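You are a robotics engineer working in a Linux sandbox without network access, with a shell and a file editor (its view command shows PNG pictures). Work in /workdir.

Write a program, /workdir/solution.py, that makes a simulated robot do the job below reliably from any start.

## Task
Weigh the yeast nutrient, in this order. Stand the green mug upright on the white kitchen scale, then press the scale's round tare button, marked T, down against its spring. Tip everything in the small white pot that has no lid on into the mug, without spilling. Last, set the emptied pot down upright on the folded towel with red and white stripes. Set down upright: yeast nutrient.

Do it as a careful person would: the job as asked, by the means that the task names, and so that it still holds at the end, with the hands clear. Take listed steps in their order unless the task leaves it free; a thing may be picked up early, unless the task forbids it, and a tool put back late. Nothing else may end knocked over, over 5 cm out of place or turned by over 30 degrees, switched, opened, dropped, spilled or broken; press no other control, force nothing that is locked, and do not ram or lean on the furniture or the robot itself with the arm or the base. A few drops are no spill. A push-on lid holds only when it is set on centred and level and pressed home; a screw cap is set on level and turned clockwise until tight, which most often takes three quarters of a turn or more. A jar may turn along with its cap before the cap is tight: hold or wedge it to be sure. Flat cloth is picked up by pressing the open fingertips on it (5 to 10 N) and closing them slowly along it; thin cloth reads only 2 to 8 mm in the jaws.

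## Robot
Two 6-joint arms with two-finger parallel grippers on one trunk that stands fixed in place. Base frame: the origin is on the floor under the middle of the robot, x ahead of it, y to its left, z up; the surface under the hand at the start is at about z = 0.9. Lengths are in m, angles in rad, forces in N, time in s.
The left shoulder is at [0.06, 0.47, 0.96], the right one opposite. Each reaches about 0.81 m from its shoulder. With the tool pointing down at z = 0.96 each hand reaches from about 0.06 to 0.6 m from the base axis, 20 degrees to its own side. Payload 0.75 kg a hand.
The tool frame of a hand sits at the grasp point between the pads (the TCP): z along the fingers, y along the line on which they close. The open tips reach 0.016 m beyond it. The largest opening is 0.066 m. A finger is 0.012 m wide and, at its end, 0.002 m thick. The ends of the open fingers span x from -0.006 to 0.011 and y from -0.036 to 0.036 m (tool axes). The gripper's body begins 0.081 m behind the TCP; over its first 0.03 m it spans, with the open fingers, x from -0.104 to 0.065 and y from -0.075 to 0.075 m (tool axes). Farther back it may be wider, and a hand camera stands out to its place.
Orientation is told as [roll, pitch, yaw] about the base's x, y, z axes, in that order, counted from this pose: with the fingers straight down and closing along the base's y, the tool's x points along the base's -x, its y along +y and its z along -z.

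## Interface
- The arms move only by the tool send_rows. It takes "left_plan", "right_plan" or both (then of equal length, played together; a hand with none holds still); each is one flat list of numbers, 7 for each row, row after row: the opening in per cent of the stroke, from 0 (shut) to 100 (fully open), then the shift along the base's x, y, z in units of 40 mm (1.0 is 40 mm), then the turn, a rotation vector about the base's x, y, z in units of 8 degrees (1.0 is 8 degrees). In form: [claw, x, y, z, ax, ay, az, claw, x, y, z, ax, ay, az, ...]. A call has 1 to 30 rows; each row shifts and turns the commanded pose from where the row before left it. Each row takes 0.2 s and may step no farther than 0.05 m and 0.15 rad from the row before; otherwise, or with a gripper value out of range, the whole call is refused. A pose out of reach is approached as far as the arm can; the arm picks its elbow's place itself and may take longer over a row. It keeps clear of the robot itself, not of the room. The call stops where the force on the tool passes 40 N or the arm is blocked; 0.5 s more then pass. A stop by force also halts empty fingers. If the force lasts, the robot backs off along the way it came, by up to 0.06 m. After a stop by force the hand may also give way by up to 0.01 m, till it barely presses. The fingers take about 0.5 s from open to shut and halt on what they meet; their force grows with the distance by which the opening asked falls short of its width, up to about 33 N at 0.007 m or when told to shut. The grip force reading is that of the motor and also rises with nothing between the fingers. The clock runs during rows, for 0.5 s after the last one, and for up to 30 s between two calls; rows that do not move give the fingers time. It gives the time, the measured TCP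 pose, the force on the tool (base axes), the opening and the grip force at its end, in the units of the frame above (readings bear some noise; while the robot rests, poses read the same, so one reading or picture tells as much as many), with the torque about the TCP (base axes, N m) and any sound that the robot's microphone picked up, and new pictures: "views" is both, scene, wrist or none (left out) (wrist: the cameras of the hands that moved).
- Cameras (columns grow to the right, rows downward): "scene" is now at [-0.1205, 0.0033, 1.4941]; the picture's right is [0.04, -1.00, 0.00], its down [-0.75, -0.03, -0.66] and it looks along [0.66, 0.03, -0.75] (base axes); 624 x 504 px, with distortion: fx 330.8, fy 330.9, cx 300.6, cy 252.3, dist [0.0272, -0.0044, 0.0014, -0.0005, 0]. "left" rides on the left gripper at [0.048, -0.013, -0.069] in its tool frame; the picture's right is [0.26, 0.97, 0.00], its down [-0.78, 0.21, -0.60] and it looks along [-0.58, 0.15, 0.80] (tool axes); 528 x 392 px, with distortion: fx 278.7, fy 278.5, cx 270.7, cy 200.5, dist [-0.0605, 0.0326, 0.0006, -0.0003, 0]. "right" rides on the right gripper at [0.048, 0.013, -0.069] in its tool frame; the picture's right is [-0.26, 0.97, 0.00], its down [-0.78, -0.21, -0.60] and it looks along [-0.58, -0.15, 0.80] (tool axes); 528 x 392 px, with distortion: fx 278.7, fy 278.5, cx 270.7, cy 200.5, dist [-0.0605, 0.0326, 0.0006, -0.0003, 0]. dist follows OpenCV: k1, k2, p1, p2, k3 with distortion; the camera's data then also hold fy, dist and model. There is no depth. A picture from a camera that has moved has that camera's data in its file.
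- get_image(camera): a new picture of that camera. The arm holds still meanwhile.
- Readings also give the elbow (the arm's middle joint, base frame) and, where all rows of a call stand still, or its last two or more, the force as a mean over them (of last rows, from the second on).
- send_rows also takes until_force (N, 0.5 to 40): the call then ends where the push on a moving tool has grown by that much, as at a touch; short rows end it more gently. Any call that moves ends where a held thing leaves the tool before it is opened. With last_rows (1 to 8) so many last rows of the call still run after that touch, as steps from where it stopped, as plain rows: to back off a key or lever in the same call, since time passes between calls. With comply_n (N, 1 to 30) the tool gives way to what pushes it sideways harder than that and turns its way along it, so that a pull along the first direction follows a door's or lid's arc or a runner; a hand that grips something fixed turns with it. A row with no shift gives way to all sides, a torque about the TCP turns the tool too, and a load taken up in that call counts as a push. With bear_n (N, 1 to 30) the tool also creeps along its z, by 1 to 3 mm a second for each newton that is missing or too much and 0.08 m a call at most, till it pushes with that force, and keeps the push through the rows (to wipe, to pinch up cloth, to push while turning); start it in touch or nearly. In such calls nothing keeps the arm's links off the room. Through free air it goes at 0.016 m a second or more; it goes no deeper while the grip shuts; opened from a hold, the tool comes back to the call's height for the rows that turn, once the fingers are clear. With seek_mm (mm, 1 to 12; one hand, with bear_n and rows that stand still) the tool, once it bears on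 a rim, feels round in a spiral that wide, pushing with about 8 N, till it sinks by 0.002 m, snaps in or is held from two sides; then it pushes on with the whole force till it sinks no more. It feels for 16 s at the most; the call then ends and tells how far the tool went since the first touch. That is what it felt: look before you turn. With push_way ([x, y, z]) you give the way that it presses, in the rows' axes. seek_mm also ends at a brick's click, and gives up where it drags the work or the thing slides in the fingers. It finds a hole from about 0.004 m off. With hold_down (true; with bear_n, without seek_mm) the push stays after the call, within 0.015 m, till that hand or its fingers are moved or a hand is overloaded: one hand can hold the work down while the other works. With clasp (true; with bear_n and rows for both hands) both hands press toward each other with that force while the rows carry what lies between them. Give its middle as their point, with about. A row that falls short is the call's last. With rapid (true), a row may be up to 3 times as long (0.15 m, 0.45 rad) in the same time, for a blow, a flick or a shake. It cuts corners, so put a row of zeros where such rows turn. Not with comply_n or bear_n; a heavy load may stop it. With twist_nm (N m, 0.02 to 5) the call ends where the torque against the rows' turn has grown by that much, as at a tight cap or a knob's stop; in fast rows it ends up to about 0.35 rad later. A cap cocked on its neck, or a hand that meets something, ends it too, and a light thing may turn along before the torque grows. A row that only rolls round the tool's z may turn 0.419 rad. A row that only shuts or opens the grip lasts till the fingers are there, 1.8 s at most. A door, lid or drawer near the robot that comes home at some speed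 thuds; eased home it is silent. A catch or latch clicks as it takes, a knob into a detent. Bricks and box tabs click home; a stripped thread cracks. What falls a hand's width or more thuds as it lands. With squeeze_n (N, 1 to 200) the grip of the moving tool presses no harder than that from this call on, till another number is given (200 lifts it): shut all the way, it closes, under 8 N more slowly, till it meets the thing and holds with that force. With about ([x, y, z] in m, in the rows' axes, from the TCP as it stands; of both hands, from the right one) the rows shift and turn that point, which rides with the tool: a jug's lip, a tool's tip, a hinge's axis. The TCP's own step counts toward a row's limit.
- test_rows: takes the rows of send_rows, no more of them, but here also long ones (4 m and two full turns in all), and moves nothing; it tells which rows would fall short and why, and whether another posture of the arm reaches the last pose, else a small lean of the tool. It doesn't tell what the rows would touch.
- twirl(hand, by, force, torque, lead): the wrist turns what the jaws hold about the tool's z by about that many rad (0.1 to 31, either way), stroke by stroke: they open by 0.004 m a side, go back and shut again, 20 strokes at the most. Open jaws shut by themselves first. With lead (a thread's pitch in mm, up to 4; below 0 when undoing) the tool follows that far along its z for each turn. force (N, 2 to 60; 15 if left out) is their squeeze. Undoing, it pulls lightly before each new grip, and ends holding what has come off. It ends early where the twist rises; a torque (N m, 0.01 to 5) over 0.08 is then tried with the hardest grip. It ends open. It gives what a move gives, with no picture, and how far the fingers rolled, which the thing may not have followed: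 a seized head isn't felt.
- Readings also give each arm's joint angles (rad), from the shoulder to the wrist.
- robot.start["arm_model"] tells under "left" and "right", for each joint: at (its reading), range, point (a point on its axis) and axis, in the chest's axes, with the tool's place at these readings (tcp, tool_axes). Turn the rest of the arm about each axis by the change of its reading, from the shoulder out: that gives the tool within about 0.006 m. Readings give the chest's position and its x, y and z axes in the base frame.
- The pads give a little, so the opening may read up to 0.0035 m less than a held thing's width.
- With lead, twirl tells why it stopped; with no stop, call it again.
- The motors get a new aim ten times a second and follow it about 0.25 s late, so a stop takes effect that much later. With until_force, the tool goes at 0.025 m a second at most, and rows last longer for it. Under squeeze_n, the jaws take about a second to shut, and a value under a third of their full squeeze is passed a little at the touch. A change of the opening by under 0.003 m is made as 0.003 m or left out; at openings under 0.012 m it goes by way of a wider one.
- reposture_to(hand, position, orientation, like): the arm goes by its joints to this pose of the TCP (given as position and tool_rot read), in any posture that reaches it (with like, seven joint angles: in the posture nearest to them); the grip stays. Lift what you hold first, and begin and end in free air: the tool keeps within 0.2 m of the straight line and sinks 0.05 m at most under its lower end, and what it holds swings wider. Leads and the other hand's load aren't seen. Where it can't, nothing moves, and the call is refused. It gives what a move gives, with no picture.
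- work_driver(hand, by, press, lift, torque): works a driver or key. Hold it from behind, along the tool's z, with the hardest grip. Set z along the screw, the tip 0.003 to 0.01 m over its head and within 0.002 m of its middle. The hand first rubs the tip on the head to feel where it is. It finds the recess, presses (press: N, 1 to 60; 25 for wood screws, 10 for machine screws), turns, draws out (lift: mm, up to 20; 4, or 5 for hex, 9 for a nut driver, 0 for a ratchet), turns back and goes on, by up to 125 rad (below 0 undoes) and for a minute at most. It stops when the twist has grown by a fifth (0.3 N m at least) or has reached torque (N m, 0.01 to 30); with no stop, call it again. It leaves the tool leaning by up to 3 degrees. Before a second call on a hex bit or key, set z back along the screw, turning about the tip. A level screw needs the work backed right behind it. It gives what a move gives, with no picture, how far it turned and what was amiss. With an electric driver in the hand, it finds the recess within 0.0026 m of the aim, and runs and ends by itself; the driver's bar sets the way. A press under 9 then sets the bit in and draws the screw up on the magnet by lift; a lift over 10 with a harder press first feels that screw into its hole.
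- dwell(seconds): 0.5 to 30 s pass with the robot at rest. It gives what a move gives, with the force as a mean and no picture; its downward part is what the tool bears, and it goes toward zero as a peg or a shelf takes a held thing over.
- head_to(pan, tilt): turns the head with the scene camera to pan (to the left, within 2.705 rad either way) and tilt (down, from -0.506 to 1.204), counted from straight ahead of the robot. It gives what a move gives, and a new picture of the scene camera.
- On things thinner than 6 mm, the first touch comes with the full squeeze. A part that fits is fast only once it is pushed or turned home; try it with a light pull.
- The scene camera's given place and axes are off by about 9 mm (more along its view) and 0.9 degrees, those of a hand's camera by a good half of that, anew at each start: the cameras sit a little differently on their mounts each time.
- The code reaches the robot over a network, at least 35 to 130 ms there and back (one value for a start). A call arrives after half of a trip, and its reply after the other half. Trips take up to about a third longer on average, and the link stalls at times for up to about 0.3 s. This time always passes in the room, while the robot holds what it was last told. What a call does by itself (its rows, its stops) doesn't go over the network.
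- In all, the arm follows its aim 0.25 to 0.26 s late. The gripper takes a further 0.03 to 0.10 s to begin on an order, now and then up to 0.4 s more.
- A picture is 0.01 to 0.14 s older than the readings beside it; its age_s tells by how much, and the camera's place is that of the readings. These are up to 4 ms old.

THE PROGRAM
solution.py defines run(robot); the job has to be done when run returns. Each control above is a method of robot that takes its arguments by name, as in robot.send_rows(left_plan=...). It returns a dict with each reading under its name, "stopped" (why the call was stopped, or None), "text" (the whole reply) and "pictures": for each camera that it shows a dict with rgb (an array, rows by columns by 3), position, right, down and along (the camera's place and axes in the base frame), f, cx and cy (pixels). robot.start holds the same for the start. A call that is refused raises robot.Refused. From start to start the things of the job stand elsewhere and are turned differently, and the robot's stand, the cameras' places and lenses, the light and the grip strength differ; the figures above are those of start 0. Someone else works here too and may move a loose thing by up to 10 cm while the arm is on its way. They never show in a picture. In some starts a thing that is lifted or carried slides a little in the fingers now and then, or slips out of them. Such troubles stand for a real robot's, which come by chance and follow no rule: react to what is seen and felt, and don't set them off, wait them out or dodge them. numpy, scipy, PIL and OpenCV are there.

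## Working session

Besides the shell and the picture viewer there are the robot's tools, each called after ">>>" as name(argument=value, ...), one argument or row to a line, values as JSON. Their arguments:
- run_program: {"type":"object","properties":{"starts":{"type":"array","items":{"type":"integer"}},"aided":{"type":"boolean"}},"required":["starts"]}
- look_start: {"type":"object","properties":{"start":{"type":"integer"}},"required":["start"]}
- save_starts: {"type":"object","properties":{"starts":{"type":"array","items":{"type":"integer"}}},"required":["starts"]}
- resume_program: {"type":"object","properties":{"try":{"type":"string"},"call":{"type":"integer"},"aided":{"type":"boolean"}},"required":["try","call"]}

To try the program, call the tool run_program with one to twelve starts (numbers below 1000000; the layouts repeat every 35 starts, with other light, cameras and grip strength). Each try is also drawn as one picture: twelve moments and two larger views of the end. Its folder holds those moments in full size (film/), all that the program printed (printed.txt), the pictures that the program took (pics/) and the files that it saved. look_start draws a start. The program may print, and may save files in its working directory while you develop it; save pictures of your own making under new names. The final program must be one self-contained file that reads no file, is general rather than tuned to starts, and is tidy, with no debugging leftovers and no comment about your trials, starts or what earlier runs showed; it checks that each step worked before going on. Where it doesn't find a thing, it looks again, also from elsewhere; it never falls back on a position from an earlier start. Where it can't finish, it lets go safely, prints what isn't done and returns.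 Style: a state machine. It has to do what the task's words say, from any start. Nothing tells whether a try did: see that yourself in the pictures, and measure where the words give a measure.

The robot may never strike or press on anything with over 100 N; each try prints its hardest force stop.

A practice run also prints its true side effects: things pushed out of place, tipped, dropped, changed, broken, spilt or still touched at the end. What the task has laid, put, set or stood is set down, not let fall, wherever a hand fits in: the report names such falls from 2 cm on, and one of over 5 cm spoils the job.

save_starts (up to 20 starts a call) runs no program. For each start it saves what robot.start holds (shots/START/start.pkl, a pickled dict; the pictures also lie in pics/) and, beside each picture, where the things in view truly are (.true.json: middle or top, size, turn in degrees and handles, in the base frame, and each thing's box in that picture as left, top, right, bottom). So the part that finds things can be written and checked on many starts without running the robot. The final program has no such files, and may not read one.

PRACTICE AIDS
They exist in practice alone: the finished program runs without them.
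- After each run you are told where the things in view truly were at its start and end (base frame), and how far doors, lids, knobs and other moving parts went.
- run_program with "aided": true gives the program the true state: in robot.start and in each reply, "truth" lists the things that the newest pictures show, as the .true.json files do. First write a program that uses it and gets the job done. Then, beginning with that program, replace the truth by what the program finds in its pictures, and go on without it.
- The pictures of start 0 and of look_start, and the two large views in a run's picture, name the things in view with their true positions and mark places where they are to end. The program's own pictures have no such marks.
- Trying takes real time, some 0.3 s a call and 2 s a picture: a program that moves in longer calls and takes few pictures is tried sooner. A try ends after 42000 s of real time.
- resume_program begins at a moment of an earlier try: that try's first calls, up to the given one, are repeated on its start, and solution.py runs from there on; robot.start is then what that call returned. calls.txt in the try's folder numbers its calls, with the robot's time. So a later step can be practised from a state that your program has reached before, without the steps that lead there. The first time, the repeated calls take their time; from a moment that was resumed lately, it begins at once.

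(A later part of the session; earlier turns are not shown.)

```bash
cd /workdir/dev; cat p6_job.py
```

```text
# ---------------------------------------------------------------- the job

class Job:
    """The state machine: each state does one step, checks it and names the next state.

    After a failure it clears the hands and goes on with the first goal that isn't reached.
    """

    GOALS = {"arms": ("calibrate", "calibrate the arms"),
             "scale": ("survey", "find the scale"),
             "mug": ("take_mug", "stand the green mug on the scale"),
             "tare": ("tare", "press the tare button"),
             "pour": ("take_pot", "tip the pot into the mug"),
             "pot": ("take_pot", "set the pot down on the striped towel")}
    TRIES = 8

    POSTURES = [[0.3, -0.4, 1.9, 0.1, 1.2, -1.3], [1.2, 0.6, 0.7, -1.1, 1.5, -1.1], [0.9, 0.0, 1.6, 1.0, 0.6, 0.2],
                [1.0, 0.2, 1.3, -0.4, 1.4, 1.7], [0.3, 0.2, 1.3, 0.9, 1.5, 1.6]]
    MORE_POSTURES = [[0.8, 0.5, 0.8, -0.2, 1.4, -1.8], [1.2, -0.1, 1.8, -1.2, 1.3, -1.3],
                     [1.0, 0.5, 0.8, -0.7, 1.9, 1.1]]
    WORKTOP = np.array([0.48, 0.0, COUNTER]), (0.3, 0.5)
    RIGHT_HALF = np.array([0.46, -0.15, COUNTER]), (0.3, 0.3)

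    def __init__(self, robot):
        self.robot = robot
        self.troubles = Failure, robot.Refused
        self.left, self.right = self.arms = Arm(robot, "left"), Arm(robot, "right")
        self.calibration = Calibration()
        self.scene_error = np.zeros(3)
        self.scale = self.towel = self.mug = self.pinch_side = self.seat = self.zero = None
        self.done = set()
        self.visits = Counter()

    def run(self):
        state = self.pending()
        while state and self.visits[state] < self.TRIES:
            self.visits[state] += 1
            try:
                state = getattr(self, state)()
            except self.troubles as trouble:
                print(f"{state}: {trouble}")
                self.clear_hands()
                state = self.pending()
        self.clear_hands()
        missing = [text for goal, (_, text) in self.GOALS.items() if goal not in self.done]
        print("Not done: " + "; ".join(missing) if missing else "Done.")

    def pending(self):
        return next((state for goal, (state, _) in self.GOALS.items() if goal not in self.done), None)

    def clear_hands(self):
        """Puts back whatever is still held and takes the hands away."""
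        for arm in self.arms:
            for action in (arm.put_back, arm.release, arm.park):
                for _ in range(3):
                    try:
                        action()
                        break
                    except self.troubles as trouble:
                        print(f"clearing the hands: {trouble}")

    @property
    def pan(self):
        return self.scale.place + SCALE.HEIGHT * UP

    # -- looking

    def scene(self):
        view = View(self.robot.get_image(camera="scene")["pictures"]["scene"])
        view.place -= self.scene_error
        for arm in self.arms:
            arm.hide_in(view)
        return view

    def look(self, arm):
        view = arm.look()
        for other in self.arms:
            if other is not arm:
                other.hide_in(view)
        return view

    def look_from(self, arm, pose):
        posture = arm.solve(*pose)
        if np.abs(arm.posture - posture).max() > 0.05:
            if arm.tcp[2] < 1.05:
                arm.rise(1.08)
            arm.opening = arm.STROKE
            arm.swing(posture)
        return self.look(arm)

    def watch(self):
        """The left hand's picture of the scale."""
        return self.look_from(self.left, watchpoint(self.left, self.scale))

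    def lookouts(self):
        """Pictures of the counter: from the head, then with the hands away, then from the hands."""
        yield self.scene()
        for arm in self.arms:
            arm.park()
        yield self.scene()
        for arm in self.arms:
            for x, y in ((0.35, 0.3), (0.5, 0.25), (0.38, 0.08)):
                yield self.look_from(arm, viewpoint(arm, np.array([x, -arm.chain.sign * y, COUNTER]), 0.32, 80))
            arm.park()

    def locate(self, thing):
        """The pose of a flat thing on the counter."""
        for view in self.lookouts():
            found = thing.find(view, *self.WORKTOP)
            if found:
                return found
        raise Failure(f"the {thing.name} is not to be seen")

    def locate_vessel(self, arm, thing, area):
        """Looks down on each place that may hold the mug or the pot till one does; gives it and both pictures."""
        for view in self.lookouts():
            for guess in thing.candidates(view, *area, 4)[:2]:
                if guess.score > thing.sure and apart(guess.place, arm.chain.shoulder) < 0.76:
                    place, above = self.look_down(arm, thing, guess.place)
                    if place is not None:
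                        return place, (view, above)
        raise Failure(f"no upright {thing.name} is to be seen")

    def look_down(self, arm, thing, near):
        """Where a thing stands near a place, on the counter, the scale or the towel (or None), and the picture."""
        view = self.look_from(arm, viewpoint(arm, near + 0.05 * UP, 0.22, thing.steepest))
        blocks = [SCALE.block(self.scale)] + ([TOWEL.block(self.towel)] if self.towel else [])
        place, score = None, thing.certain
        for height in [0.0] + [block.height for block in blocks if beside(near, block) < 0.04]:
            found = thing.find(view, at_height(near, COUNTER + height), 0.04)
            if found and found.score > score and height == max(
                    [block.height for block in blocks if beside(found.place, block) <= 0], default=0.0):
                place, score = found.place, found.score
        return place, view

    def scale_moved(self, view, tolerance):
        """Whether a picture shows the scale elsewhere; if so, that is its place from now on."""
        found = SCALE.find(view, self.scale.place, 0.1, self.scale.yaw)
        moved = found is not None and apart(found.place, self.scale.place) > tolerance
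        if moved:
            self.scale = found
        return moved

    def check_mug(self, view):
        """Measures the mug on the pan."""
        found = MUG.find(view, self.pan, 0.06)
        if found is None or apart(found.place, self.pan) > 0.035:
            self.done -= {"mug"} if "pour" in self.done else {"mug", "tare"}
            raise Failure("the mug doesn't stand on the middle of the pan")
        self.mug = found.place

    def measure_seat(self):
        arm = self.right
        view = arm.look()
        arm.check_hold()
        self.seat = POT.seat(view, arm.tcp, arm.tool, POT_SEAT) or self.seat

    def check_seat(self):
        """A pot that has slid far in the fingers, or hangs by its neck, has to be taken anew."""
        self.measure_seat()
        if self.right.width < 2 * POT.NECK + 0.002 or np.linalg.norm(self.seat.foot - POT_SEAT.foot) > 0.02:
            raise Failure("the pot has slid too far in the fingers")

    def display(self):
        ink = SCALE.ink(self.watch(), self.scale)
        if ink is None:
            raise Failure("the display is out of sight")
        return ink

    def approach(self, arm, thing, place, grasp, opening, stations):
        """Brings the open fingers round a thing by way of two stations, each given as (back, up).

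        It sees at every stop that the thing is still there, and gives its place as last measured.
        """
        def station(back, up):
            tcp, tool = grasp(place)
            return tcp - back * tool[:, 2] + up * UP, tool

        arm.opening = opening
        arm.swing(arm.solve(*station(*stations[0])))
        if thing.shown(self.look(arm), place) < 0.22:
            raise Failure(f"the {thing.name} has gone from its place")
        arm.reach(*station(*stations[1]))
        found = thing.find(self.look(arm), place, 0.03)
        if found is None or apart(found.place, place) > 0.012:
            raise Failure(f"the {thing.name} has gone from its place")
        place = found.place
        tcp, tool = station(0.0, 0.0)
        arm.reach(tcp, tool, 0.01)
        if np.linalg.norm(arm.tcp - tcp) > 0.006 or thing.shown(self.look(arm), place) < 0.12:
            arm.line(*station(*stations[1]), 0.01)
            raise Failure(f"the {thing.name} is not between the fingers")
        return place

    # -- states

    def calibrate(self):
        """Finds how far the arms and their cameras truly lie from their readings."""
        self.robot.head_to(pan=0.0, tilt=0.8)
        for arm in self.arms:
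            for posture in self.POSTURES if self.visits["calibrate"] % 2 else self.MORE_POSTURES:
                arm.swing(np.array(posture))
                self.calibration.add(arm, arm.look())
            arm.swing(arm.home)
        if min(self.calibration.linked(arm) for arm in self.arms) < 5 or self.calibration.solve() > 0.0006:
            raise Failure("the hands' pictures of the counter don't agree")
        self.done.add("arms")
        return "survey"

    def survey(self):
        """Measures the scale from close by, which also corrects the head's camera."""
        self.scale = self.locate(SCALE)
        close = SCALE.find(self.watch(), self.scale.place, 0.06, self.scale.yaw)
        if close is None:
            raise Failure("the hand's camera doesn't see the scale")
        self.scale = close
        self.left.park()
        far = SCALE.find(self.scene(), close.place, 0.06, close.yaw)
        if far:
            self.scene_error += far.place - close.place
        self.done.add("scale")
        return "take_mug"

    def take_mug(self):
        """Pinches the rim on the side away from the handle, and lifts the mug just above the pan's level."""
        arm = self.left
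        mug, views = self.locate_vessel(arm, MUG, self.WORKTOP)
        handle = sum(MUG.handle(view, mug) for view in views)
        toward = bearing(mug - arm.chain.shoulder)
        self.pinch_side = min((1, -1), key=lambda side: handle[
            np.abs(wrap(MUG.YAWS - toward - side * rad(100))) < rad(50)].max())
        self.mug = self.approach(arm, MUG, mug, lambda at: rim_pinches(arm.chain, at, self.pan, self.pinch_side)[0],
                                 0.03, ((0.09, 0.0), (0.045, 0.0)))
        arm.take(Hold(MUG, (0.002, 0.018), 3.0, 0.028, arm.tcp, arm.tool))
        arm.line(arm.hold.origin + (self.pan[2] + LIFT - self.mug[2]) * UP, pace=0.01)
        arm.check_hold()
        return "stand_mug"

    def stand_mug(self):
        arm = self.left
        for _ in range(3):
            tcp, tool = rim_pinches(arm.chain, self.mug, self.pan, self.pinch_side)[1]
            arm.line(tcp + LIFT * UP, tool)
            arm.check_hold()
            if not self.scale_moved(self.scene(), 0.02):
                break
        else:
            raise Failure("the scale doesn't stay in its place")
        arm.lower(tcp, tool)
        arm.release()
        view = self.watch()
        self.scale_moved(view, 0.004)
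        self.check_mug(view)
        self.done.add("mug")
        return self.pending()

    def tare(self):
        """Presses the button with the shut fingertips till it has clicked, and reads the display."""
        arm = self.right
        pot, _ = self.locate_vessel(arm, POT, self.RIGHT_HALF)
        self.check_mug(self.watch())
        button = SCALE.point(self.scale, SCALE.BUTTON)
        tcp, tool = button_press(arm.chain, button, MUG.blocks(self.mug) + [Block(pot, POT.RADIUS, POT.HEIGHT)])
        arm.opening = 0.0
        arm.swing(arm.solve(tcp - 0.12 * tool[:, 2], tool))
        for back, reach in ((0.08, 0.025), (0.035, 0.01)):
            arm.reach(tcp - back * tool[:, 2], tool)
            found = BUTTON.find(self.look(arm), button, reach)
            if found is None:
                raise Failure("the tare button is not to be seen")
            tcp, button = tcp + found.place - button, found.place
        arm.reach(tcp + 0.007 * UP, tool, 0.01, 0.0015)
        for depth in np.arange(0.004, 0.04, 0.004):
            clicked = "click" in arm.heard
            arm.line(tcp - depth * UP, tool, 0.005, free=False)
            if clicked or apart(arm.tcp, tcp) > 0.007:
                break
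        arm.line(tcp + 0.02 * UP, tool, 0.01, free=False)
        arm.line(tcp - 0.12 * tool[:, 2], tool)
        self.zero = self.display()
        if SCALE.figures(self.zero) != 1:
            raise Failure("the display doesn't show zero")
        self.done.add("tare")
        return "take_pot"

    def take_pot(self):
        arm = self.right
        arm.park()
        self.towel = self.locate(TOWEL)
        pot, _ = self.locate_vessel(arm, POT, self.RIGHT_HALF)
        blocks = MUG.blocks(self.mug) + [SCALE.block(self.scale), TOWEL.block(self.towel)]
        self.approach(arm, POT, pot, lambda at: pot_grasp(arm.chain, at, blocks), arm.STROKE,
                      ((0.07, 0.04), (0.055, 0.0)))
        arm.take(Hold(POT, (0.036, 0.052), 0.5, arm.STROKE, arm.tcp, arm.tool), squeeze_n=15)
        arm.line(arm.hold.origin + LIFT * UP, pace=0.01)
        self.seat = POT_SEAT
        self.check_seat()
        return "stand_pot" if "pour" in self.done else "pour"

    def pour(self):
        """Rolls the pot over the mug and rocks it there till the scale gains no more."""
        arm = self.right
        tcp, tool = pour_path(arm.chain, self.mug, self.seat)[0]
        arm.rise(tcp[2] + LIFT)
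        arm.line(tcp + LIFT * UP, tool)
        for _ in range(6):
            self.check_mug(self.watch())
            self.check_seat()
            path = pour_path(arm.chain, self.mug, self.seat)
            if np.linalg.norm(path[0][0] - arm.tcp) < 0.007:
                break
            arm.reach(*path[0])
        else:
            raise Failure("the pot doesn't come to rest over the mug")
        postures = [arm.solve(*pose) for pose in path]
        try:
            arm.follow([q for a, b in zip(postures, postures[1:]) for q in ((a + b) / 2, b)])
            self.robot.dwell(seconds=2.0)
            reading = self.display()
            for _ in range(4):
                arm.check_hold()
                arm.follow(postures[-2:-6:-1] + postures[-4:])
                self.robot.dwell(seconds=1.5)
                previous, reading = reading, self.display()
                if SCALE.change(reading, previous) < 0.4:
                    break
        finally:
            reached = int(np.abs(postures - arm.posture).sum(1).argmin())
            way_back = [(tcp + LIFT * UP, tool) for tcp, tool in path[reached::-1]]
            arm.line(*way_back[0])
            arm.follow([arm.solve(*pose) for pose in way_back])
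        arm.check_hold()
        if SCALE.change(reading, self.zero) < 0.4:
            raise Failure("the scale shows no gain")
        self.done.add("pour")
        return "stand_pot"

    def stand_pot(self):
        arm = self.right
        self.left.park()
        blocks = MUG.blocks(self.mug) + [SCALE.block(self.scale)]
        arm.rise(self.mug[2] + MUG.HEIGHT + 2 * LIFT)
        for _ in range(3):
            aimed_at = self.towel.place
            tcp, tool = pot_grasp(arm.chain, aimed_at + TOWEL.HEIGHT * UP, blocks)
            arm.line(at_height(tcp, arm.tcp[2]), tool)
            arm.line(tcp + LIFT * UP, tool)
            self.towel = TOWEL.find(self.scene(), aimed_at, 0.12)
            if self.towel is None:
                raise Failure("the towel has gone from its place")
            if apart(self.towel.place, aimed_at) < 0.025:
                break
        else:
            raise Failure("the towel doesn't stay in its place")
        self.measure_seat()
        arm.lower(tcp + tool @ (POT_SEAT.foot - self.seat.foot), tool)
        arm.release()
        return "review"

    def review(self):
        """Sees that the pot and the mug stand as they should."""
        self.right.park()
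        self.towel = self.locate(TOWEL)
        pot, _ = self.look_down(self.right, POT, self.towel.place)
        if pot is None or apart(pot, self.towel.place) > 0.04:
            raise Failure("the pot doesn't stand on the middle of the towel")
        self.done.add("pot")
        self.right.park()
        self.check_mug(self.watch())
        return None


def run(robot):
    Job(robot).run()
```

```bash
cd /workdir/dev; cat p3_arm.py
```

```text
# ---------------------------------------------------------------- arms

def eased(count):
    """Fractions of a move that starts and ends softly."""
    t = np.arange(1, count + 1) / count
    return t * t * (3 - 2 * t)


Hold = namedtuple("Hold", "thing widths load opening origin tool")
Hold.__doc__ = "What a hand holds: the jaws' range, its weight, the opening that frees it, and where it was taken."


class Arm:
    """Moves one arm to true poses, making up for its joints' offsets, sag and friction."""

    STROKE = 0.066

    def __init__(self, robot, side):
        self.robot, self.side = robot, side
        self.chain = Chain(side, robot.start)
        self.errors = np.zeros(12)
        self.hold, self.load, self.opening = None, 0.0, self.STROKE
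        self.note(robot.start)
        self.home = self.read.copy()
        self.command = self.resting_command()
        view = View(robot.start["pictures"][side])
        tcp, tool = self.chain.forward(self.read)
        self.mount = tool.T @ (view.place - tcp), tool.T @ view.axes

    def note(self, reply):
        self.read = np.array(reply[self.side + "_joint angles"], float)[Chain.USED]
        self.width = reply[self.side + "_grip_width"]
        self.heard = str(reply.get("heard") or "")

    def resting_command(self):
        return self.read - 0.8 * self.chain.give(self.read, self.load)[0]

    @property
    def posture(self):
        return self.read + self.errors[:6]

    @property
    def tcp(self):
        return self.chain.forward(self.posture)[0]

    @property
    def tool(self):
        return self.chain.forward(self.posture)[1]

    def camera(self, read, errors):
        tcp, tool = self.chain.forward(read + errors[:6])
        return tcp + tool @ (self.mount[0] + errors[6:9]), tool @ rotation(errors[9:]) @ self.mount[1]

    def look(self):
        """A picture of the hand's camera from its true place."""
        view = View(self.send([self.command], views="wrist")["pictures"][self.side])
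        view.place, view.axes = self.camera(self.read, self.errors)
        for side in (1, -1):
            view.hide(self.tcp + finger_points(self.width, side) @ self.tool.T)
        return view

    def hide_in(self, view):
        """Marks what the arm covers in another camera's picture."""
        elbow, wrist, tcp, _, tool = self.chain.links(self.posture)
        girth = box_points([-0.035] * 3, [0.035] * 3, [2] * 3)
        for a, b in ((self.chain.shoulder, elbow), (elbow, wrist)):
            view.hide(np.vstack([a + girth, b + girth]))
        for points in (BODY_POINTS, finger_points(self.width, 1), finger_points(self.width, -1)):
            view.hide(tcp + points @ tool.T)

    def send(self, commands, **options):
        """Plays joint commands as rows, one or more for each."""
        rows = []
        for command in commands:
            (p0, r0), (p1, r1) = self.chain.forward(self.command), self.chain.forward(command)
            shift, turn = p1 - p0, turn_of(r1 @ r0.T)
            parts = 1 + int(max(np.linalg.norm(shift) / 0.049, np.linalg.norm(turn) / 0.148))
            rows += parts * [[100 * self.opening / self.STROKE, *(shift / parts / 0.04), *(turn / parts / rad(8))]]
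            self.command = command
        for first in range(0, len(rows), 30):
            plan = [float(x) for row in rows[first:first + 30] for x in row]
            reply = self.robot.send_rows(**{self.side + "_plan": plan}, **options)
            self.note(reply)
            if reply["stopped"]:
                self.command = self.resting_command()
                raise Failure(f"the {self.side} arm stopped: {reply['stopped']}")
        return reply

    def follow(self, postures, free=True):
        """Goes through true postures, each joint's command leading it by the width of its friction.

        After a move through free air, what is left of the error corrects the reckoned command.
        """
        goals = np.array(postures) - self.errors[:6]
        at, ways = self.read.copy(), np.zeros(6)
        sag, band = self.chain.give(at, self.load)
        ahead = goals[min(2, len(goals) - 1)] - at
        commands = [np.where(np.abs(ahead) > 0.0009, at + np.sign(ahead) * band - sag, self.command)]
        for goal in goals:
            sag, band = self.chain.give(goal, self.load)
            moving = np.abs(goal - at) > 0.0009
            ways = np.where(moving, np.sign(goal - at), ways)
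            at = np.where(moving, goal, at)
            commands.append(np.where(ways != 0, at + ways * band - sag, commands[-1]))
        self.send(commands + commands[-1:])
        if free:
            self.command = self.command + 0.4 * np.clip(self.read - at, -0.05, 0.05)

    def solve(self, tcp, tool):
        posture = self.chain.inverse(np.asarray(tcp, float), tool)
        if posture is None:
            raise Failure(f"the {self.side} arm cannot reach {np.round(tcp, 3)}")
        return posture

    def swing(self, posture, pace=0.04):
        """Goes to a posture by the joints."""
        start = self.posture
        way = np.linalg.norm(self.chain.forward(posture)[0] - self.tcp)
        count = int(np.ceil(1.5 * max(way / pace, np.abs(posture - start).max() / 0.14))) + 1
        self.follow([start + (posture - start) * t for t in eased(count)])

    def line(self, tcp, tool=None, pace=0.02, free=True):
        """Goes to a pose on a straight line; pace is the longest step of a row."""
        p0, r0 = self.tcp, self.tool
        turn = np.zeros(3) if tool is None else turn_of(tool @ r0.T)
        count = int(np.ceil(1.5 * max(np.linalg.norm(tcp - p0) / pace, np.linalg.norm(turn) / (4 * pace)))) + 1
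        self.follow([self.solve(p0 + (tcp - p0) * t, rotation(turn * t) @ r0) for t in eased(count)], free)

    def reach(self, tcp, tool, pace=0.02, within=0.002):
        """Goes to a pose on a straight line and corrects till it is there."""
        for _ in range(4):
            self.line(tcp, tool, pace)
            if np.linalg.norm((self.tcp - tcp) * [1, 1, 0.6]) < within:
                break

    def grip(self, opening, rows=3, **options):
        self.opening = opening
        self.send(rows * [self.command], **options)

    def take(self, hold, **options):
        self.hold = hold
        self.grip(0.0, 7, **options)
        self.check_hold()
        self.load = hold.load

    def holding(self):
        return self.hold is not None and self.hold.widths[0] < self.width < self.hold.widths[1]

    def check_hold(self):
        if not self.holding():
            raise Failure(f"the {self.hold.thing.name} is not in the fingers")

    def lower(self, tcp, tool):
        """Lowers what it holds till the hand no longer sinks, which should be about at this pose."""
        self.reach(tcp + 0.015 * UP, tool, 0.01)
        for height in np.arange(0.009, -0.03, -0.004):
            self.check_hold()
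            self.line(tcp + height * UP, tool, 0.005, free=False)
            if self.tcp[2] - tcp[2] - height > 0.006:
                return
        raise Failure(f"nothing bears the {self.hold.thing.name}")

    def put_back(self):
        """Stands what it holds where it was taken."""
        if self.holding():
            self.rise(self.tcp[2] + 0.04)
            self.line(at_height(self.hold.origin, self.tcp[2]), self.hold.tool)
            self.lower(self.hold.origin, self.hold.tool)

    def release(self):
        """Takes the push off, opens and draws the fingers straight back."""
        if self.hold is None:
            return
        opening, self.hold, self.load = self.hold.opening, None, 0.0
        self.send([self.read - self.chain.give(self.read, 0.0)[0]])
        self.grip(opening, 5)
        self.line(self.tcp - 0.065 * self.tool[:, 2], pace=0.01)

    def rise(self, height):
        """Goes straight up toward a height, as far as the arm reaches."""
        for z in np.arange(height, self.tcp[2], -0.02):
            if self.chain.comfortable(self.chain.inverse(at_height(self.tcp, z), self.tool)):
                self.line(at_height(self.tcp, z))
                return

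    def park(self):
        """Takes the empty hand up and out of the way."""
        if np.abs(self.posture - self.home).max() > 0.1:
            self.rise(1.1)
            self.opening = self.STROKE
            self.swing(self.home)
```

View /workdir/runs/018_start3/film.png

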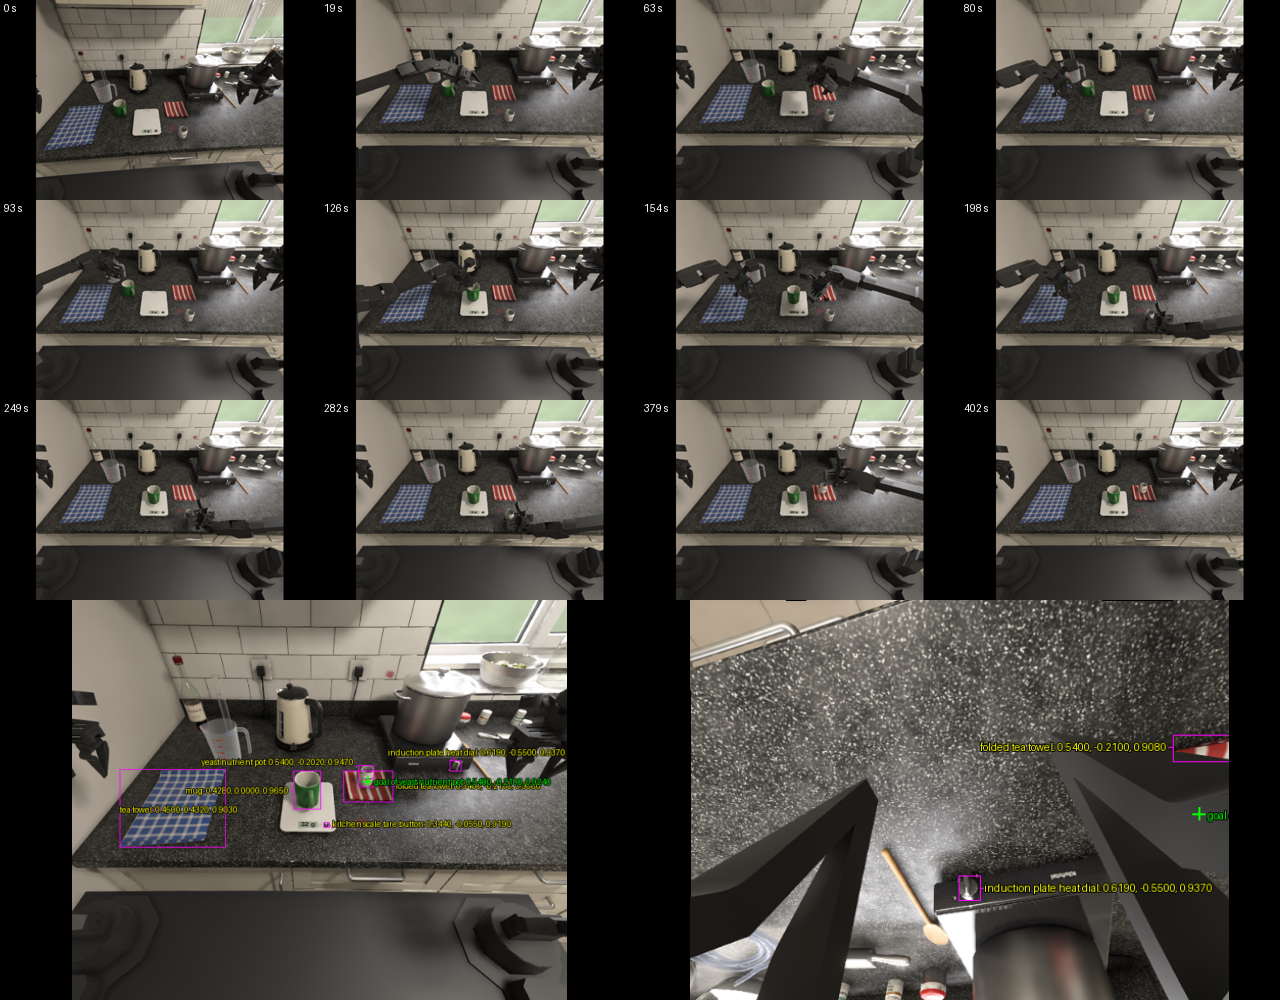

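```bash
cd /workdir/runs; for r in 018_start3 018_start12; do echo == $r; grep -n -A26 "INJECTED" $r/trace.txt | cut -c1-200; done
```

```text
== 018_start3
68:   INJECTED drop, width now 0.041
69-  #96 t=206.7 r line [ 0.3118 -0.2092  0.9626] err [0.8 0.7 3. ] rot 0.0 F [0.3, 0.3, -0.2] w 0.041 q [ 1.17 -0.19  2.48 -1.55  0.69  1.99]
70-    hold r #97 w 0.041 gf 12.1
71-    seat v36 NONE
72-  FAIL the pot has slid too far in the fingers
73-== clear_hands #97 t=207.5
74-  #99 t=213.4 r line [ 0.3126 -0.2085  1.0056] err [ 0.6 -0.5  0.5] rot 0.0 F [-0.7, 2.0, -10.1] w 0.041 q [ 1.17 -0.29  2.4  -1.34  0.72  1.72]
75-  #100 t=214.8 r line [ 0.3118 -0.2092  1.0061] err [-0.6  1.9  1.4] rot 0.6 F [3.0, 15.5, -1.7] w 0.041 q [ 1.17 -0.3   2.4  -1.35  0.7   1.72]
76-  #101 t=217.8 r line [ 0.3118 -0.2092  0.9476] err [ 2.5  4.6 12.9] rot 2.1 F [-0.9, -0.7, 20.1] w 0.041 q [ 1.17 -0.16  2.49 -1.67  0.69  2.11]
77-  #102 t=219.6 r line [ 0.3118 -0.2092  0.9476] err [ 2.2  4.2 12.6] rot 2.2 F [2.2, -2.2, 22.8] w 0.041 q [ 1.17 -0.16  2.5  -1.67  0.7   2.12]
78-  #103 t=221.3 r line [ 0.3118 -0.2092  0.9476] err [ 2.4  4.2 12.8] rot 2.3 F [1.6, -2.0, 26.6] w 0.041 q [ 1.17 -0.16  2.5  -1.67  0.7   2.13]
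79-  #104 t=223.1 r line [ 0.3118 -0.2092  0.9476] err [ 2.3  4.  12.6] rot 2.2 F [-1.1, 0.4, 32.2] w 0.041 q [ 1.17 -0.16  2.5  -1.67  0.7   2.12]
80-    hold r #104 w 0.041 gf 16.1
81-  #105 t=225.3 send_rows STOP=stopped in row 8 (right hand): the force on the tool passed its limit at 40 N (the readings are from after the stop); the commanded pose is now the measured one ['stop
82-  #105 t=225.3 r line [ 0.3118 -0.2092  0.9416] err [ 2.8  4.5 17.2] rot 2.6 F [0.3, 0.1, -2.2] w 0.0414 q [ 1.17 -0.16  2.5  -1.7   0.7   2.14]
83-  #106 t=227.3 send_rows STOP=None ['stops so far: 1, the hardest at 40 N']
84-  #106 t=227.3 r line [ 0.3146 -0.2047  0.9988] err [ 0.3 -0.5 -0.3] rot 0.0 F [1.7, 0.4, -10.4] w 0.041 q [ 1.17 -0.26  2.44 -1.48  0.69  1.87]
85-  #107 t=228.7 send_rows STOP=None ['stops so far: 1, the hardest at 40 N']
86-  #107 t=228.7 r line [ 0.3118 -0.2092  0.9985] err [-1.3 -0.  -1. ] rot 0.5 F [3.6, 0.8, -11.2] w 0.041 q [ 1.18 -0.28  2.42 -1.37  0.71  1.78]
87-  #108 t=231.5 send_rows STOP=None ['stops so far: 1, the hardest at 40 N']
88-  #108 t=231.5 r line [ 0.3118 -0.2092  0.9476] err [ 2.8  3.3 12.4] rot 1.9 F [0.4, -2.9, 18.5] w 0.041 q [ 1.17 -0.16  2.49 -1.66  0.7   2.11]
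89-  #109 t=233.1 send_rows STOP=None ['stops so far: 1, the hardest at 40 N']
90-  #109 t=233.1 r line [ 0.3118 -0.2092  0.9476] err [ 2.2  3.5 12. ] rot 2.0 F [-3.0, -5.9, 19.6] w 0.041 q [ 1.17 -0.16  2.5  -1.66  0.7   2.11]
91-  #110 t=234.6 send_rows STOP=None ['stops so far: 1, the hardest at 40 N']
92-  #110 t=234.6 r line [ 0.3118 -0.2092  0.9476] err [ 2.2  4.  12.3] rot 2.1 F [-2.8, -0.8, 27.0] w 0.0414 q [ 1.17 -0.16  2.5  -1.67  0.7   2.12]
93-  #111 t=236.2 send_rows STOP=None ['stops so far: 1, the hardest at 40 N']
94-  #111 t=236.2 r line [ 0.3118 -0.2092  0.9476] err [ 2.5  3.1 11.9] rot 2.1 F [-3.5, -2.0, 26.0] w 0.0414 q [ 1.17 -0.16  2.5  -1.67  0.7   2.12]
== 018_start12
62:   INJECTED drop, width now 0.0425
63-  #90 t=200.8 r line [ 0.357  -0.1927  1.0899] err [-0.3 -0.5 -0.2] rot 0.0 F [2.6, 2.3, -9.9] w 0.0409 q [ 0.97 -0.32  2.12 -0.88  0.65  1.23]
64-  #90 t=200.8 r line [ 0.357  -0.1927  1.0899] err [-0.3 -0.5 -0.2] rot 0.0 F [2.6, 2.3, -9.9] w 0.0409 q [ 0.97 -0.32  2.12 -0.88  0.65  1.23]
65-  #91 t=206.3 r line [ 0.5696 -0.0289  1.0899] err [-0.2 -0.3  2.3] rot 0.3 F [-18.6, -19.2, -7.7] w 0.0409 q [ 0.8   0.55  1.   -0.59  0.66  0.6 ]
66-    find green mug v33l [ 0.5565 -0.007   0.918 ] yaw 0 d [ 4.5 -3. ] score 0.68/0.68
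67-    hold r #93 w 0.0409 gf 13.0
68-    seat v34 -7,-17,-22°
69-  FAIL the pot has slid too far in the fingers
70-== clear_hands #93 t=208.2
71-  #95 t=214.4 r line [ 0.5695 -0.0292  1.1319] err [ 0.7 -2.  -0.6] rot 0.0 F [-19.7, -21.2, -11.4] w 0.0409 q [ 0.8   0.56  0.85 -0.49  0.78  0.47]
72-  #96 t=219.9 r line [ 0.3567 -0.1928  1.1313] err [-0.6  1.1  1.5] rot 0.4 F [10.0, 11.1, 3.7] w 0.0409 q [ 0.97 -0.35  2.   -0.73  0.74  1.04]
73-  #98 t=227.4 r line [ 0.3567 -0.1928  0.9478] err [ 3.6  2.4 15.1] rot 2.4 F [-2.4, -3.9, 18.5] w 0.0403 q [ 0.96 -0.1   2.4  -1.78  0.52  2.24]
74-  #99 t=229.3 r line [ 0.3567 -0.1928  0.9478] err [ 3.6  2.2 14.4] rot 2.4 F [3.9, -4.0, 21.3] w 0.0403 q [ 0.96 -0.09  2.4  -1.79  0.52  2.25]
75-  #100 t=231.1 r line [ 0.3567 -0.1928  0.9478] err [ 3.4  2.6 14.6] rot 2.3 F [-1.1, -6.5, 21.2] w 0.0403 q [ 0.96 -0.09  2.4  -1.78  0.52  2.25]
76-  #101 t=233.0 r line [ 0.3567 -0.1928  0.9478] err [ 3.4  2.6 14.2] rot 2.2 F [-2.0, -10.1, 26.7] w 0.0403 q [ 0.96 -0.09  2.4  -1.78  0.52  2.24]
77-    hold r #101 w 0.0403 gf 13.1
78-  #102 t=235.4 send_rows STOP=stopped in row 9 (right hand): the force on the tool passed its limit at 40 N (the readings are from after the stop); the commanded pose is now the measured one ['stop
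79-  #102 t=235.4 r line [ 0.3567 -0.1928  0.9418] err [ 3.6  2.5 19.6] rot 2.6 F [-0.5, -0.7, -2.4] w 0.0409 q [ 0.96 -0.09  2.41 -1.8   0.52  2.28]
80-  #103 t=237.3 send_rows STOP=None ['stops so far: 1, the hardest at 40 N']
81-  #103 t=237.3 r line [ 0.3603 -0.1903  1.0013] err [-0.2  1.1 -0.9] rot 0.0 F [-1.0, 3.1, -8.9] w 0.0407 q [ 0.96 -0.19  2.34 -1.49  0.5   1.93]
82-  #104 t=238.7 send_rows STOP=None ['stops so far: 1, the hardest at 40 N']
83-  #104 t=238.7 r line [ 0.3567 -0.1928  1.0004] err [ 0.2  0.7 -0.2] rot 0.4 F [2.9, 0.1, -8.7] w 0.0407 q [ 0.97 -0.2   2.33 -1.37  0.52  1.81]
84-  #105 t=241.6 send_rows STOP=None ['stops so far: 1, the hardest at 40 N']
85-  #105 t=241.6 r line [ 0.3567 -0.1928  0.9478] err [ 3.7  2.4 14.1] rot 1.9 F [-1.3, -1.2, 16.8] w 0.0405 q [ 0.96 -0.09  2.4  -1.77  0.52  2.23]
86-  #106 t=243.5 send_rows STOP=None ['stops so far: 1, the hardest at 40 N']
87-  #106 t=243.5 r line [ 0.3567 -0.1928  0.9478] err [ 3.3  2.5 13.9] rot 2.2 F [4.5, -1.2, 20.3] w 0.0405 q [ 0.96 -0.09  2.4  -1.78  0.52  2.24]
88-  #107 t=245.4 send_rows STOP=None ['stops so far: 1, the hardest at 40 N']
```

View /workdir/runs/018_start4/film.png

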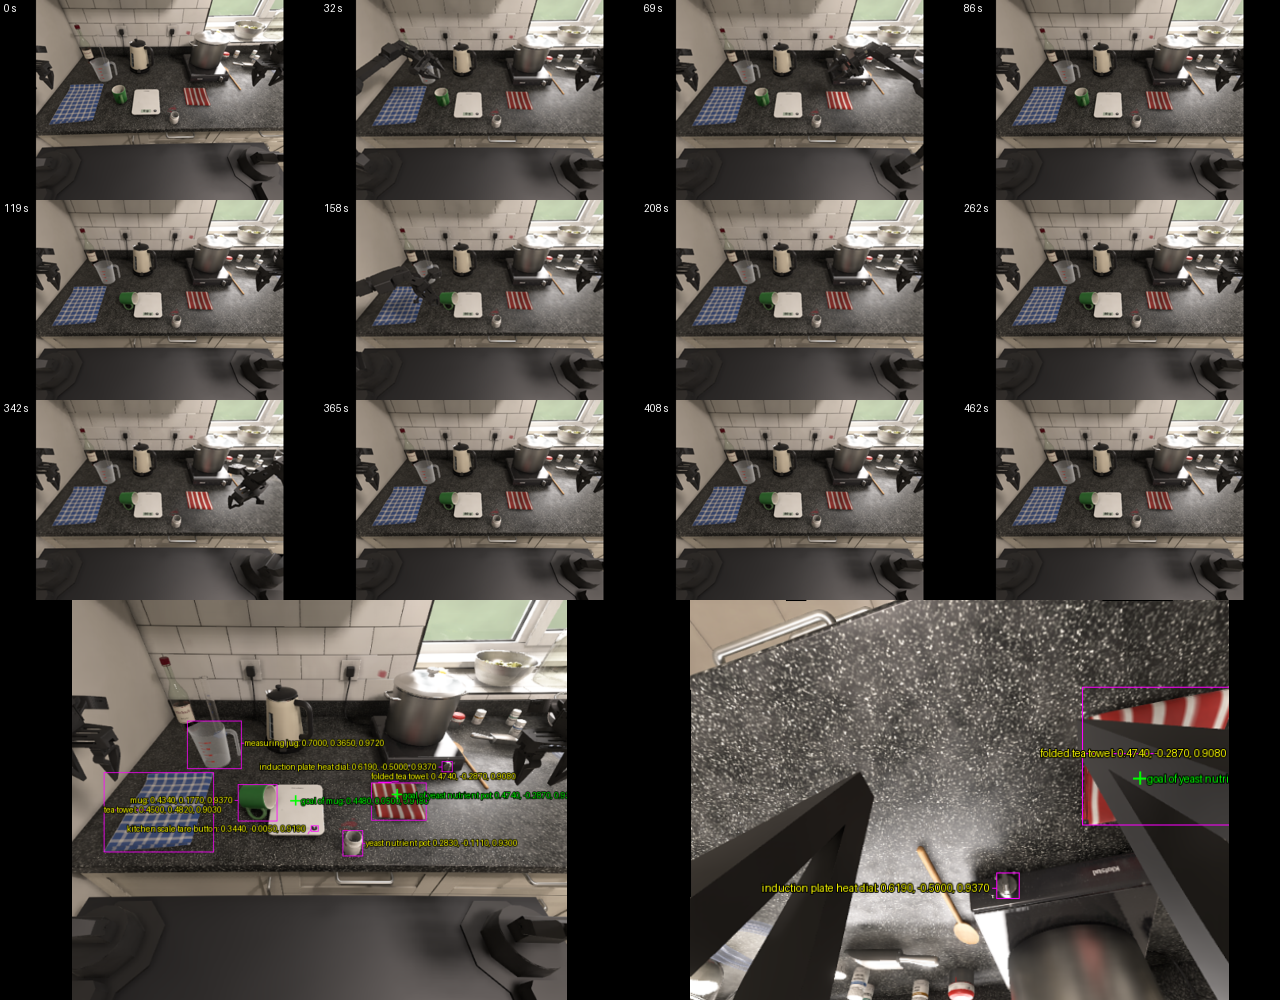

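```bash
cd /workdir/runs; grep -n -B22 -A8 "left the tool" 018_start4/trace.txt | cut -c1-260 | head -70; grep -c INJECTED 018_start4/trace.txt; grep -n "left the tool" */printed.txt | cut -c1-200
```

```text
1-== calibrate #0 t=0.0
2-  calib 0.0002 27 [5, 5]
3-== survey #25 t=75.7
4-    find kitchen scale v10s [0.441 0.043 0.9  ] yaw -1 d [-39.  43.] score 0.78/0.14
5-    find kitchen scale v11l [0.451 0.052 0.9  ] yaw 0 d [10.  9.] score 0.75/0.18
6-    find kitchen scale v12s [0.441 0.043 0.9  ] yaw -1 d [-10.  -9.] score 0.78/0.32
7-== take_mug #30 t=85.9
8-    find green mug v14l [0.4545 0.2225 0.9   ] yaw 0 d [2.5 5.5] score 0.68/0.15
9-    shown green mug v15 0.50
10-  #36 t=95.4 l line [0.4591 0.2574 1.0198] err [-0.2 -0.5  0.9] rot 0.1 F [1.4, -2.3, 7.3] w 0.0301 q [ 0.53  0.12  1.59 -0.06  1.09  0.15]
11-    find green mug v16l [0.454 0.222 0.9  ] yaw 0 d [-0.5 -0.5] score 0.64/0.14
12-  #38 t=98.9 l line [0.4715 0.2516 0.977 ] err [1.  0.9 0.9] rot 0.3 F [2.3, -2.6, 8.2] w 0.0301 q [ 0.52  0.19  1.64 -0.06  0.97  0.15]
13-    shown green mug v17 0.69
14-    hold l #40 w 0.0046 gf 22.0
15-  #41 t=104.9 l line [0.4728 0.2523 1.026 ] err [-0.3  0.7  3.6] rot 0.0 F [0.1, 0.2, -10.4] w 0.0038 q [ 0.52  0.15  1.52 -0.05  1.12  0.14]
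16-    hold l #41 w 0.0038 gf 22.1
17-== stand_mug #41 t=104.9
18:  #42 t=107.6 send_rows STOP=stopped in row 8 (left hand): the held thing left the tool; the commanded pose is now the measured one ['stopped in row 8 (left hand): the held thing left the tool; the commanded pose is now the measured one']
19-  #42 t=107.6 l line [0.4672 0.0849 1.025 ] err [ 3.6 86.2  1.6] rot 7.7 F [4.1, -3.5, 2.5] w 0.0 q [ 0.66  0.3   1.31 -0.06  1.18  0.16]
20:  FAIL the left arm stopped: stopped in row 8 (left hand): the held thing left the tool; the commanded pose is now the measured one
21-== clear_hands #42 t=107.6
22-  #45 t=113.6 l line [0.453  0.1816 1.0882] err [-1.4  0.8 -3.1] rot 0.0 F [-2.1, 0.9, -10.3] w 0.028 q [ 0.67  0.24  1.21 -0.06  1.36  0.16]
23-  #46 t=115.2 l line [0.4516 0.1824 1.1   ] err [-1.5  1.2 -3.5] rot 0.0 F [-16.2, 11.1, -10.8] w 0.028 q [ 0.67  0.24  1.17 -0.06  1.41  0.16]
24-== take_mug #47 t=119.1
25-    find green mug v20l [0.455  0.1925 0.9   ] yaw 0 d [-7.5 -9. ] score 0.28/0.24 NONE
26-    find green mug v27l [0.4255 0.175  0.9   ] yaw 0 d [60.5  5.5] score 0.25/0.05 NONE
27-    find green mug v27l [0.3905 0.2015 0.918 ] yaw 0 d [25.5 32. ] score 0.25/0.01 NONE
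28-    find green mug v28l [0.4255 0.175  0.9   ] yaw 0 d [60.5  5.5] score 0.25/0.05 NONE
0
017_start1/printed.txt:1:stand_mug: injected: the held thing left the tool
017_start2/printed.txt:1:stand_mug: injected: the held thing left the tool
017_start2/printed.txt:2:pour: the right arm stopped: stopped in row 10 (right hand): the held thing left the tool; the commanded pose is now the measured one
017_start5/printed.txt:1:stand_pot: injected: the held thing left the tool
018_start34/printed.txt:1:stand_mug: injected: the held thing left the tool
018_start4/printed.txt:1:stand_mug: the left arm stopped: stopped in row 8 (left hand): the held thing left the tool; the commanded pose is now the measured one
```

```bash
cd /workdir/dev; cat p5_plan.py; sed -n 1,200p wrap.py | head -90
```

```text
# ---------------------------------------------------------------- poses

LIFT, POT_PITCH, POT_SWERVE = 0.03, rad(32), rad(-20)
POT_SEAT = Seat([0.005, 0.0, -0.032] @ aim(0.0, POT_PITCH), aim(0.0, POT_PITCH).T)


def first_fit(chain, options, what):
    """The first option, a list of (tcp, tool), that the arm takes with its elbow well bent; else any it takes."""
    fallback = None
    for poses in options:
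        postures = [chain.inverse(*pose) for pose in poses]
        if all(chain.comfortable(q) for q in postures):
            if all(0.92 < q[2] < 2.6 for q in postures):
                return poses
            fallback = poses if fallback is None or min(q[2] for q in postures) < 0.92 else fallback
    if fallback is None:
        raise Failure(f"{what} is out of reach")
    return fallback


def viewpoint(arm, target, distance, steepest):
    """A pose, pitched by up to so many degrees, from which the hand's camera sees the target beyond its fingers."""
    sight = unit(arm.mount[1] @ [0.0, -0.28, 1.0])
    azimuth = bearing(target - arm.chain.shoulder)
    tools = (aim(azimuth, pitch) for pitch in rad(np.arange(steepest, 45, -5)))
    options = ([(target - tool @ (distance * sight + arm.mount[0]), tool)] for tool in tools)
    return first_fit(arm.chain, options, "the view")[0]


def watchpoint(arm, scale):
    """A pose beside the scale from which the hand's camera sees the display and the mug."""
    azimuth = bearing(scale.place - arm.chain.shoulder)
    return at_height(scale.place, 1.1) - 0.22 * heading(azimuth), aim(azimuth - rad(11), rad(58))


def rim_pinches(chain, mug, pan, side):
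    """Poses that pinch the mug's rim on one side: where it stands, and on the pan.

    The flatter the fingers lie, the less of the inner one fits into the mouth.
    """
    def pinch(place, pitch):
        azimuth = bearing(place - chain.shoulder) + side * rad(10)
        offset = (MUG.RADIUS - 0.005) * heading(azimuth + side * np.pi / 2) + 0.005 * heading(azimuth)
        depth = np.interp(pitch, rad([43, 72]), [0.006, 0.018])
        return place + offset + (MUG.HEIGHT - depth) * UP, aim(azimuth, pitch)

    spot = pan - 0.012 * heading(bearing(pan - chain.shoulder))
    options = ([pinch(mug, pitch), pinch(spot, pitch), pinch(at_height(mug, pan[2] + LIFT), pitch),
                pinch(spot + LIFT * UP, pitch)] for pitch in rad(np.arange(72, 37, -1.5)))
    return first_fit(chain, options, "the mug")[:2]


def button_press(chain, button, blocks):
    """The pose with the shut fingertips on the button that keeps the hand off the things nearby."""
    ways = sorted(((pitch, swerve, roll) for pitch in range(50, 86, 5) for swerve in range(-45, 46, 15)
                   for roll in range(-135, 136, 45)),
                  key=lambda way: abs(way[0] - 72) + 0.3 * abs(way[1]) + 0.2 * abs(way[2]))
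    points = hand_points(0.0)

    def options():
        for pitch, swerve, roll in rad(ways):
            tool = aim(bearing(button - chain.shoulder) + swerve, pitch, roll)
            tcp = button - tool @ [0.003, 0.0, 0.015]
            poses = [(tcp - back * tool[:, 2], tool) for back in (0.0, 0.04, 0.08, 0.12)]
            if all(clearance(p + points @ tool.T, blocks) > 0.012 for p, _ in poses):
                yield poses

    return first_fit(chain, options(), "the tare button")[0]


def pot_grasp(chain, pot, blocks):
    """The pose that takes the pot round its body from behind, with the hand off the things nearby."""
    points = hand_points(Arm.STROKE)

    def options():
        for margin in (0.008, 0.002, -0.004):
            for swerve in POT_SWERVE - rad(np.arange(0, 80, 7.5)):
                tool = aim(bearing(pot - chain.shoulder) + swerve, POT_PITCH)
                tcp = pot - tool @ POT_SEAT.foot
                poses = [(tcp, tool), (tcp - 0.06 * tool[:, 2], tool), (tcp - 0.07 * tool[:, 2] + 0.04 * UP, tool)]
                if all(clearance(p + points @ tool.T, blocks) > margin for p, _ in poses):
                    yield poses

    return first_fit(chain, options(), "the pot")[0]


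def pour_path(chain, mug, seat):
    """Poses that roll the pot from upright to nearly upside down, its lip low over the mug's mouth."""
    ring = POT.RADIUS * heading(rad(np.arange(0, 360, 22.5)))
    wall = np.vstack([ring + height * UP for height in np.linspace(0, POT.HEIGHT, 5)])
    points = np.vstack([hand_points(2 * POT.RADIUS), seat.foot + wall @ seat.axes.T])
    azimuth = bearing(mug - chain.shoulder) + POT_SWERVE
    steps = np.arange(45)
    pitches = np.interp(steps, [0, 26, 36, 44], rad([28, 12, 9, -10]))
    rolls = np.interp(steps, [0, 36, 44], rad([-12, -172, -178]))
    path = []
    for pitch, roll in zip(pitches, rolls):
        tool = aim(azimuth, pitch, roll)
        mouth = tool @ seat.axes[:, 2]
        tilt, way = np.arccos(mouth[2]), heading(bearing(mouth))
        lip = tool @ seat.foot + POT.HEIGHT * mouth + POT.MOUTH * (way * np.cos(tilt) - UP * np.sin(tilt))
        tcp = at_height(mug - 0.006 * (way + heading(azimuth)) - lip, 0.0)
        hand = tcp + points @ tool.T
        floors = [np.where(beside(hand, block) < 0.008, block.height, 0.005) for block in MUG.blocks(mug)]
        tcp[2] = mug[2] + 0.012 + (np.max(floors, 0) - hand[:, 2]).max()
        path.append((tcp, tool))
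    heights = (np.array([tcp[2] for tcp, _ in path]) - 0.012 * np.abs(steps[:, None] - steps)).max(1)
    return [(at_height(tcp, z), tool) for (tcp, tool), z in zip(path, heights)]




# ---- development wrapper
import pickle as _pickle, traceback as _tb
np.set_printoptions(precision=4,suppress=True,linewidth=200)
_LOG=[];_TR=open('trace.txt','w');_VIEWS=[]
def dbg(*a): print(*a,file=_TR,flush=True)
class _Robot:
    def __init__(s,r): s._r=r;s.start=r.start;s.Refused=r.Refused;s.n=0;s.last=r.start
    def __getattr__(s,name):
        f=getattr(s._r,name)
        def call(**kw):
            r=f(**kw);s.n+=1;s.last=dict(s.last,**r)
            _LOG.append(dict({k:v for k,v in r.items() if k!='pictures'},call=name,args=kw,n=s.n))
            extra=[l for l in r['text'].split('\n') if not l.startswith(('time','left_','right_','chest','head pan','left joints','right joints','truth'))]
            if r.get('stopped') or (extra and name!='get_image'): dbg(f'  #{s.n} t={s.last["time"]} {name} STOP={r.get("stopped")}',[e[:200] for e in extra])
            return r
        return call
_look=Arm.look
def _look2(self,*a,**k):
    v=_look(self,*a,**k);_keep(v,self.side,self.robot,self);return v
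def _keep(v,side,robot,arm=None):
    _VIEWS.append(dict(side=side,n=robot.n,t=robot.last['time'],state=_STATE[0],view={k:x for k,x in v.__dict__.items() if k in('rgb','focal','centre','dist','place','axes','hidden')},truth=robot.last.get('truth'),**({} if arm is None else dict(tcp=arm.tcp,tool=arm.tool,width=arm.width,read=arm.read,errors=arm.errors.copy()))))
_STATE=[''];INHAND=False
Arm.look=_look2
_line=Arm.line
def _line2(self,tcp,tool=None,*a,**k):
    try: _line(self,tcp,tool,*a,**k)
    finally: dbg(f'  #{self.robot.n} t={self.robot.last["time"]} {self.side[0]} line {np.round(tcp,4)} err {((self.tcp-tcp)*1000).round(1)} rot {np.degrees(np.linalg.norm(turn_of(tool@self.tool.T))) if tool is not None else 0:.1f} F {self.robot.last[self.side+"_force"]} w {self.width} q {self.read.round(2)}')
Arm.line=_line2
_MOVES=[]
_follow=Arm.follow
def _follow2(self,postures,*a,**k):
    m=dict(side=self.side,q0=self.read.copy(),c0=self.command.copy(),goals=np.array(postures)-self.errors[:6],load=self.load,state=_STATE[0])
    try: _follow(self,postures,*a,**k)
    finally: m.update(q1=self.read.copy(),c1=self.command.copy(),n=self.robot.n);_MOVES.append(m)
Arm.follow=_follow2
if 'Job' in globals():
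    _scene=Job.scene
    def _scene2(self,*a,**k):
        v=_scene(self,*a,**k);_keep(v,'scene',self.robot);return v
    Job.scene=_scene2
    for _n in 'calibrate survey take_mug stand_mug tare take_pot pour stand_pot review clear_hands'.split():
        def _mk(n,f):
            def g(self):
                _STATE[0]=n;dbg(f'== {n} #{self.robot.n} t={self.robot.last["time"]}')
                try: return f(self)
                except Failure as e: dbg('  FAIL',e);raise
            g.__name__=n
            return g
        setattr(Job,_n,_mk(_n,getattr(Job,_n)))
_find=Thing.find
def _find2(self,view,centre,reach,yaw=None):
    c=self.candidates(view,centre,reach,2 if np.max(reach)<0.1 else 4,yaw);f=c[0]
    k=[i for i,d in enumerate(_VIEWS) if d['view']['rgb'] is view.rgb]
    dbg(f'    find {self.name} v{k[0] if k else "?"}{_VIEWS[k[0]]["side"][0] if k else ""} {f.place.round(4)} yaw {np.degrees(f.yaw):.0f} d {((f.place-centre)[:2]*1000).round(1)} score {f.score:.2f}/{c[-1].score:.2f}'+('' if f.score>self.sure else ' NONE'))
    return f if f.score>self.sure else None
Thing.find=_find2
_fig=Scale.figures;_chg=Scale.change;_ink=Scale.ink;_INK=[]
def _fig2(ink):
    c=np.flatnonzero((ink>0.6).sum(0)>3);dbg('    figures',_fig(ink),np.ptp(c)*0.5 if len(c) else None);return _fig(ink)
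def _chg2(a,b): dbg('    change',round(_chg(a,b),2));return _chg(a,b)
def _ink2(self,*a):
    i=_ink(self,*a);_INK.append(i);return i
Scale.figures=staticmethod(_fig2);Scale.change=staticmethod(_chg2);Scale.ink=_ink2
_solve=Calibration.solve
def _solve2(self):
    m=_solve(self);dbg('  calib',round(m,5),len(self.matches),[self.linked(a) for a in dict.fromkeys(s[0] for s in self.shots)]);return m
Calibration.solve=_solve2
_check=Arm.check_hold
def _check2(self):
    import sys
    if INHAND and sys._getframe(1).f_code.co_name!='lower': self.look()
    dbg(f'    hold {self.side[0]} #{self.robot.n} w {self.width} gf {self.robot.last[self.side+"_grip_force"]}')
    return _check(self)
Arm.check_hold=_check2
_shown=Thing.shown
def _shown2(self,view,place):
    dbg(f'    shown {self.name} v{len(_VIEWS)-1} {self.match(view, place[None], np.zeros(1), 0.006)[0]:.2f}');return _shown(self,view,place)
Thing.shown=_shown2
_seat=Pot.seat
def _seat2(self,view,tcp,tool,meant):
    s=_seat(self,view,tcp,tool,meant);c=lambda x:(x.foot+0.03*x.axes[:,2])@meant.axes
    dbg(f'    seat v{len(_VIEWS)-1}',"NONE" if s is None else "%.0f,%.0f,%.0f°"%(*((c(s)-c(meant))[[0,2]]*1000),np.degrees(turn_of(meant.axes.T@s.axes)[1])));return s
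Pot.seat=_seat2
_run=run
def run(robot):
    try: _run(_Robot(robot))
    except Exception: dbg(_tb.format_exc());print('EXC',_tb.format_exc()[-300:])
    finally:
```

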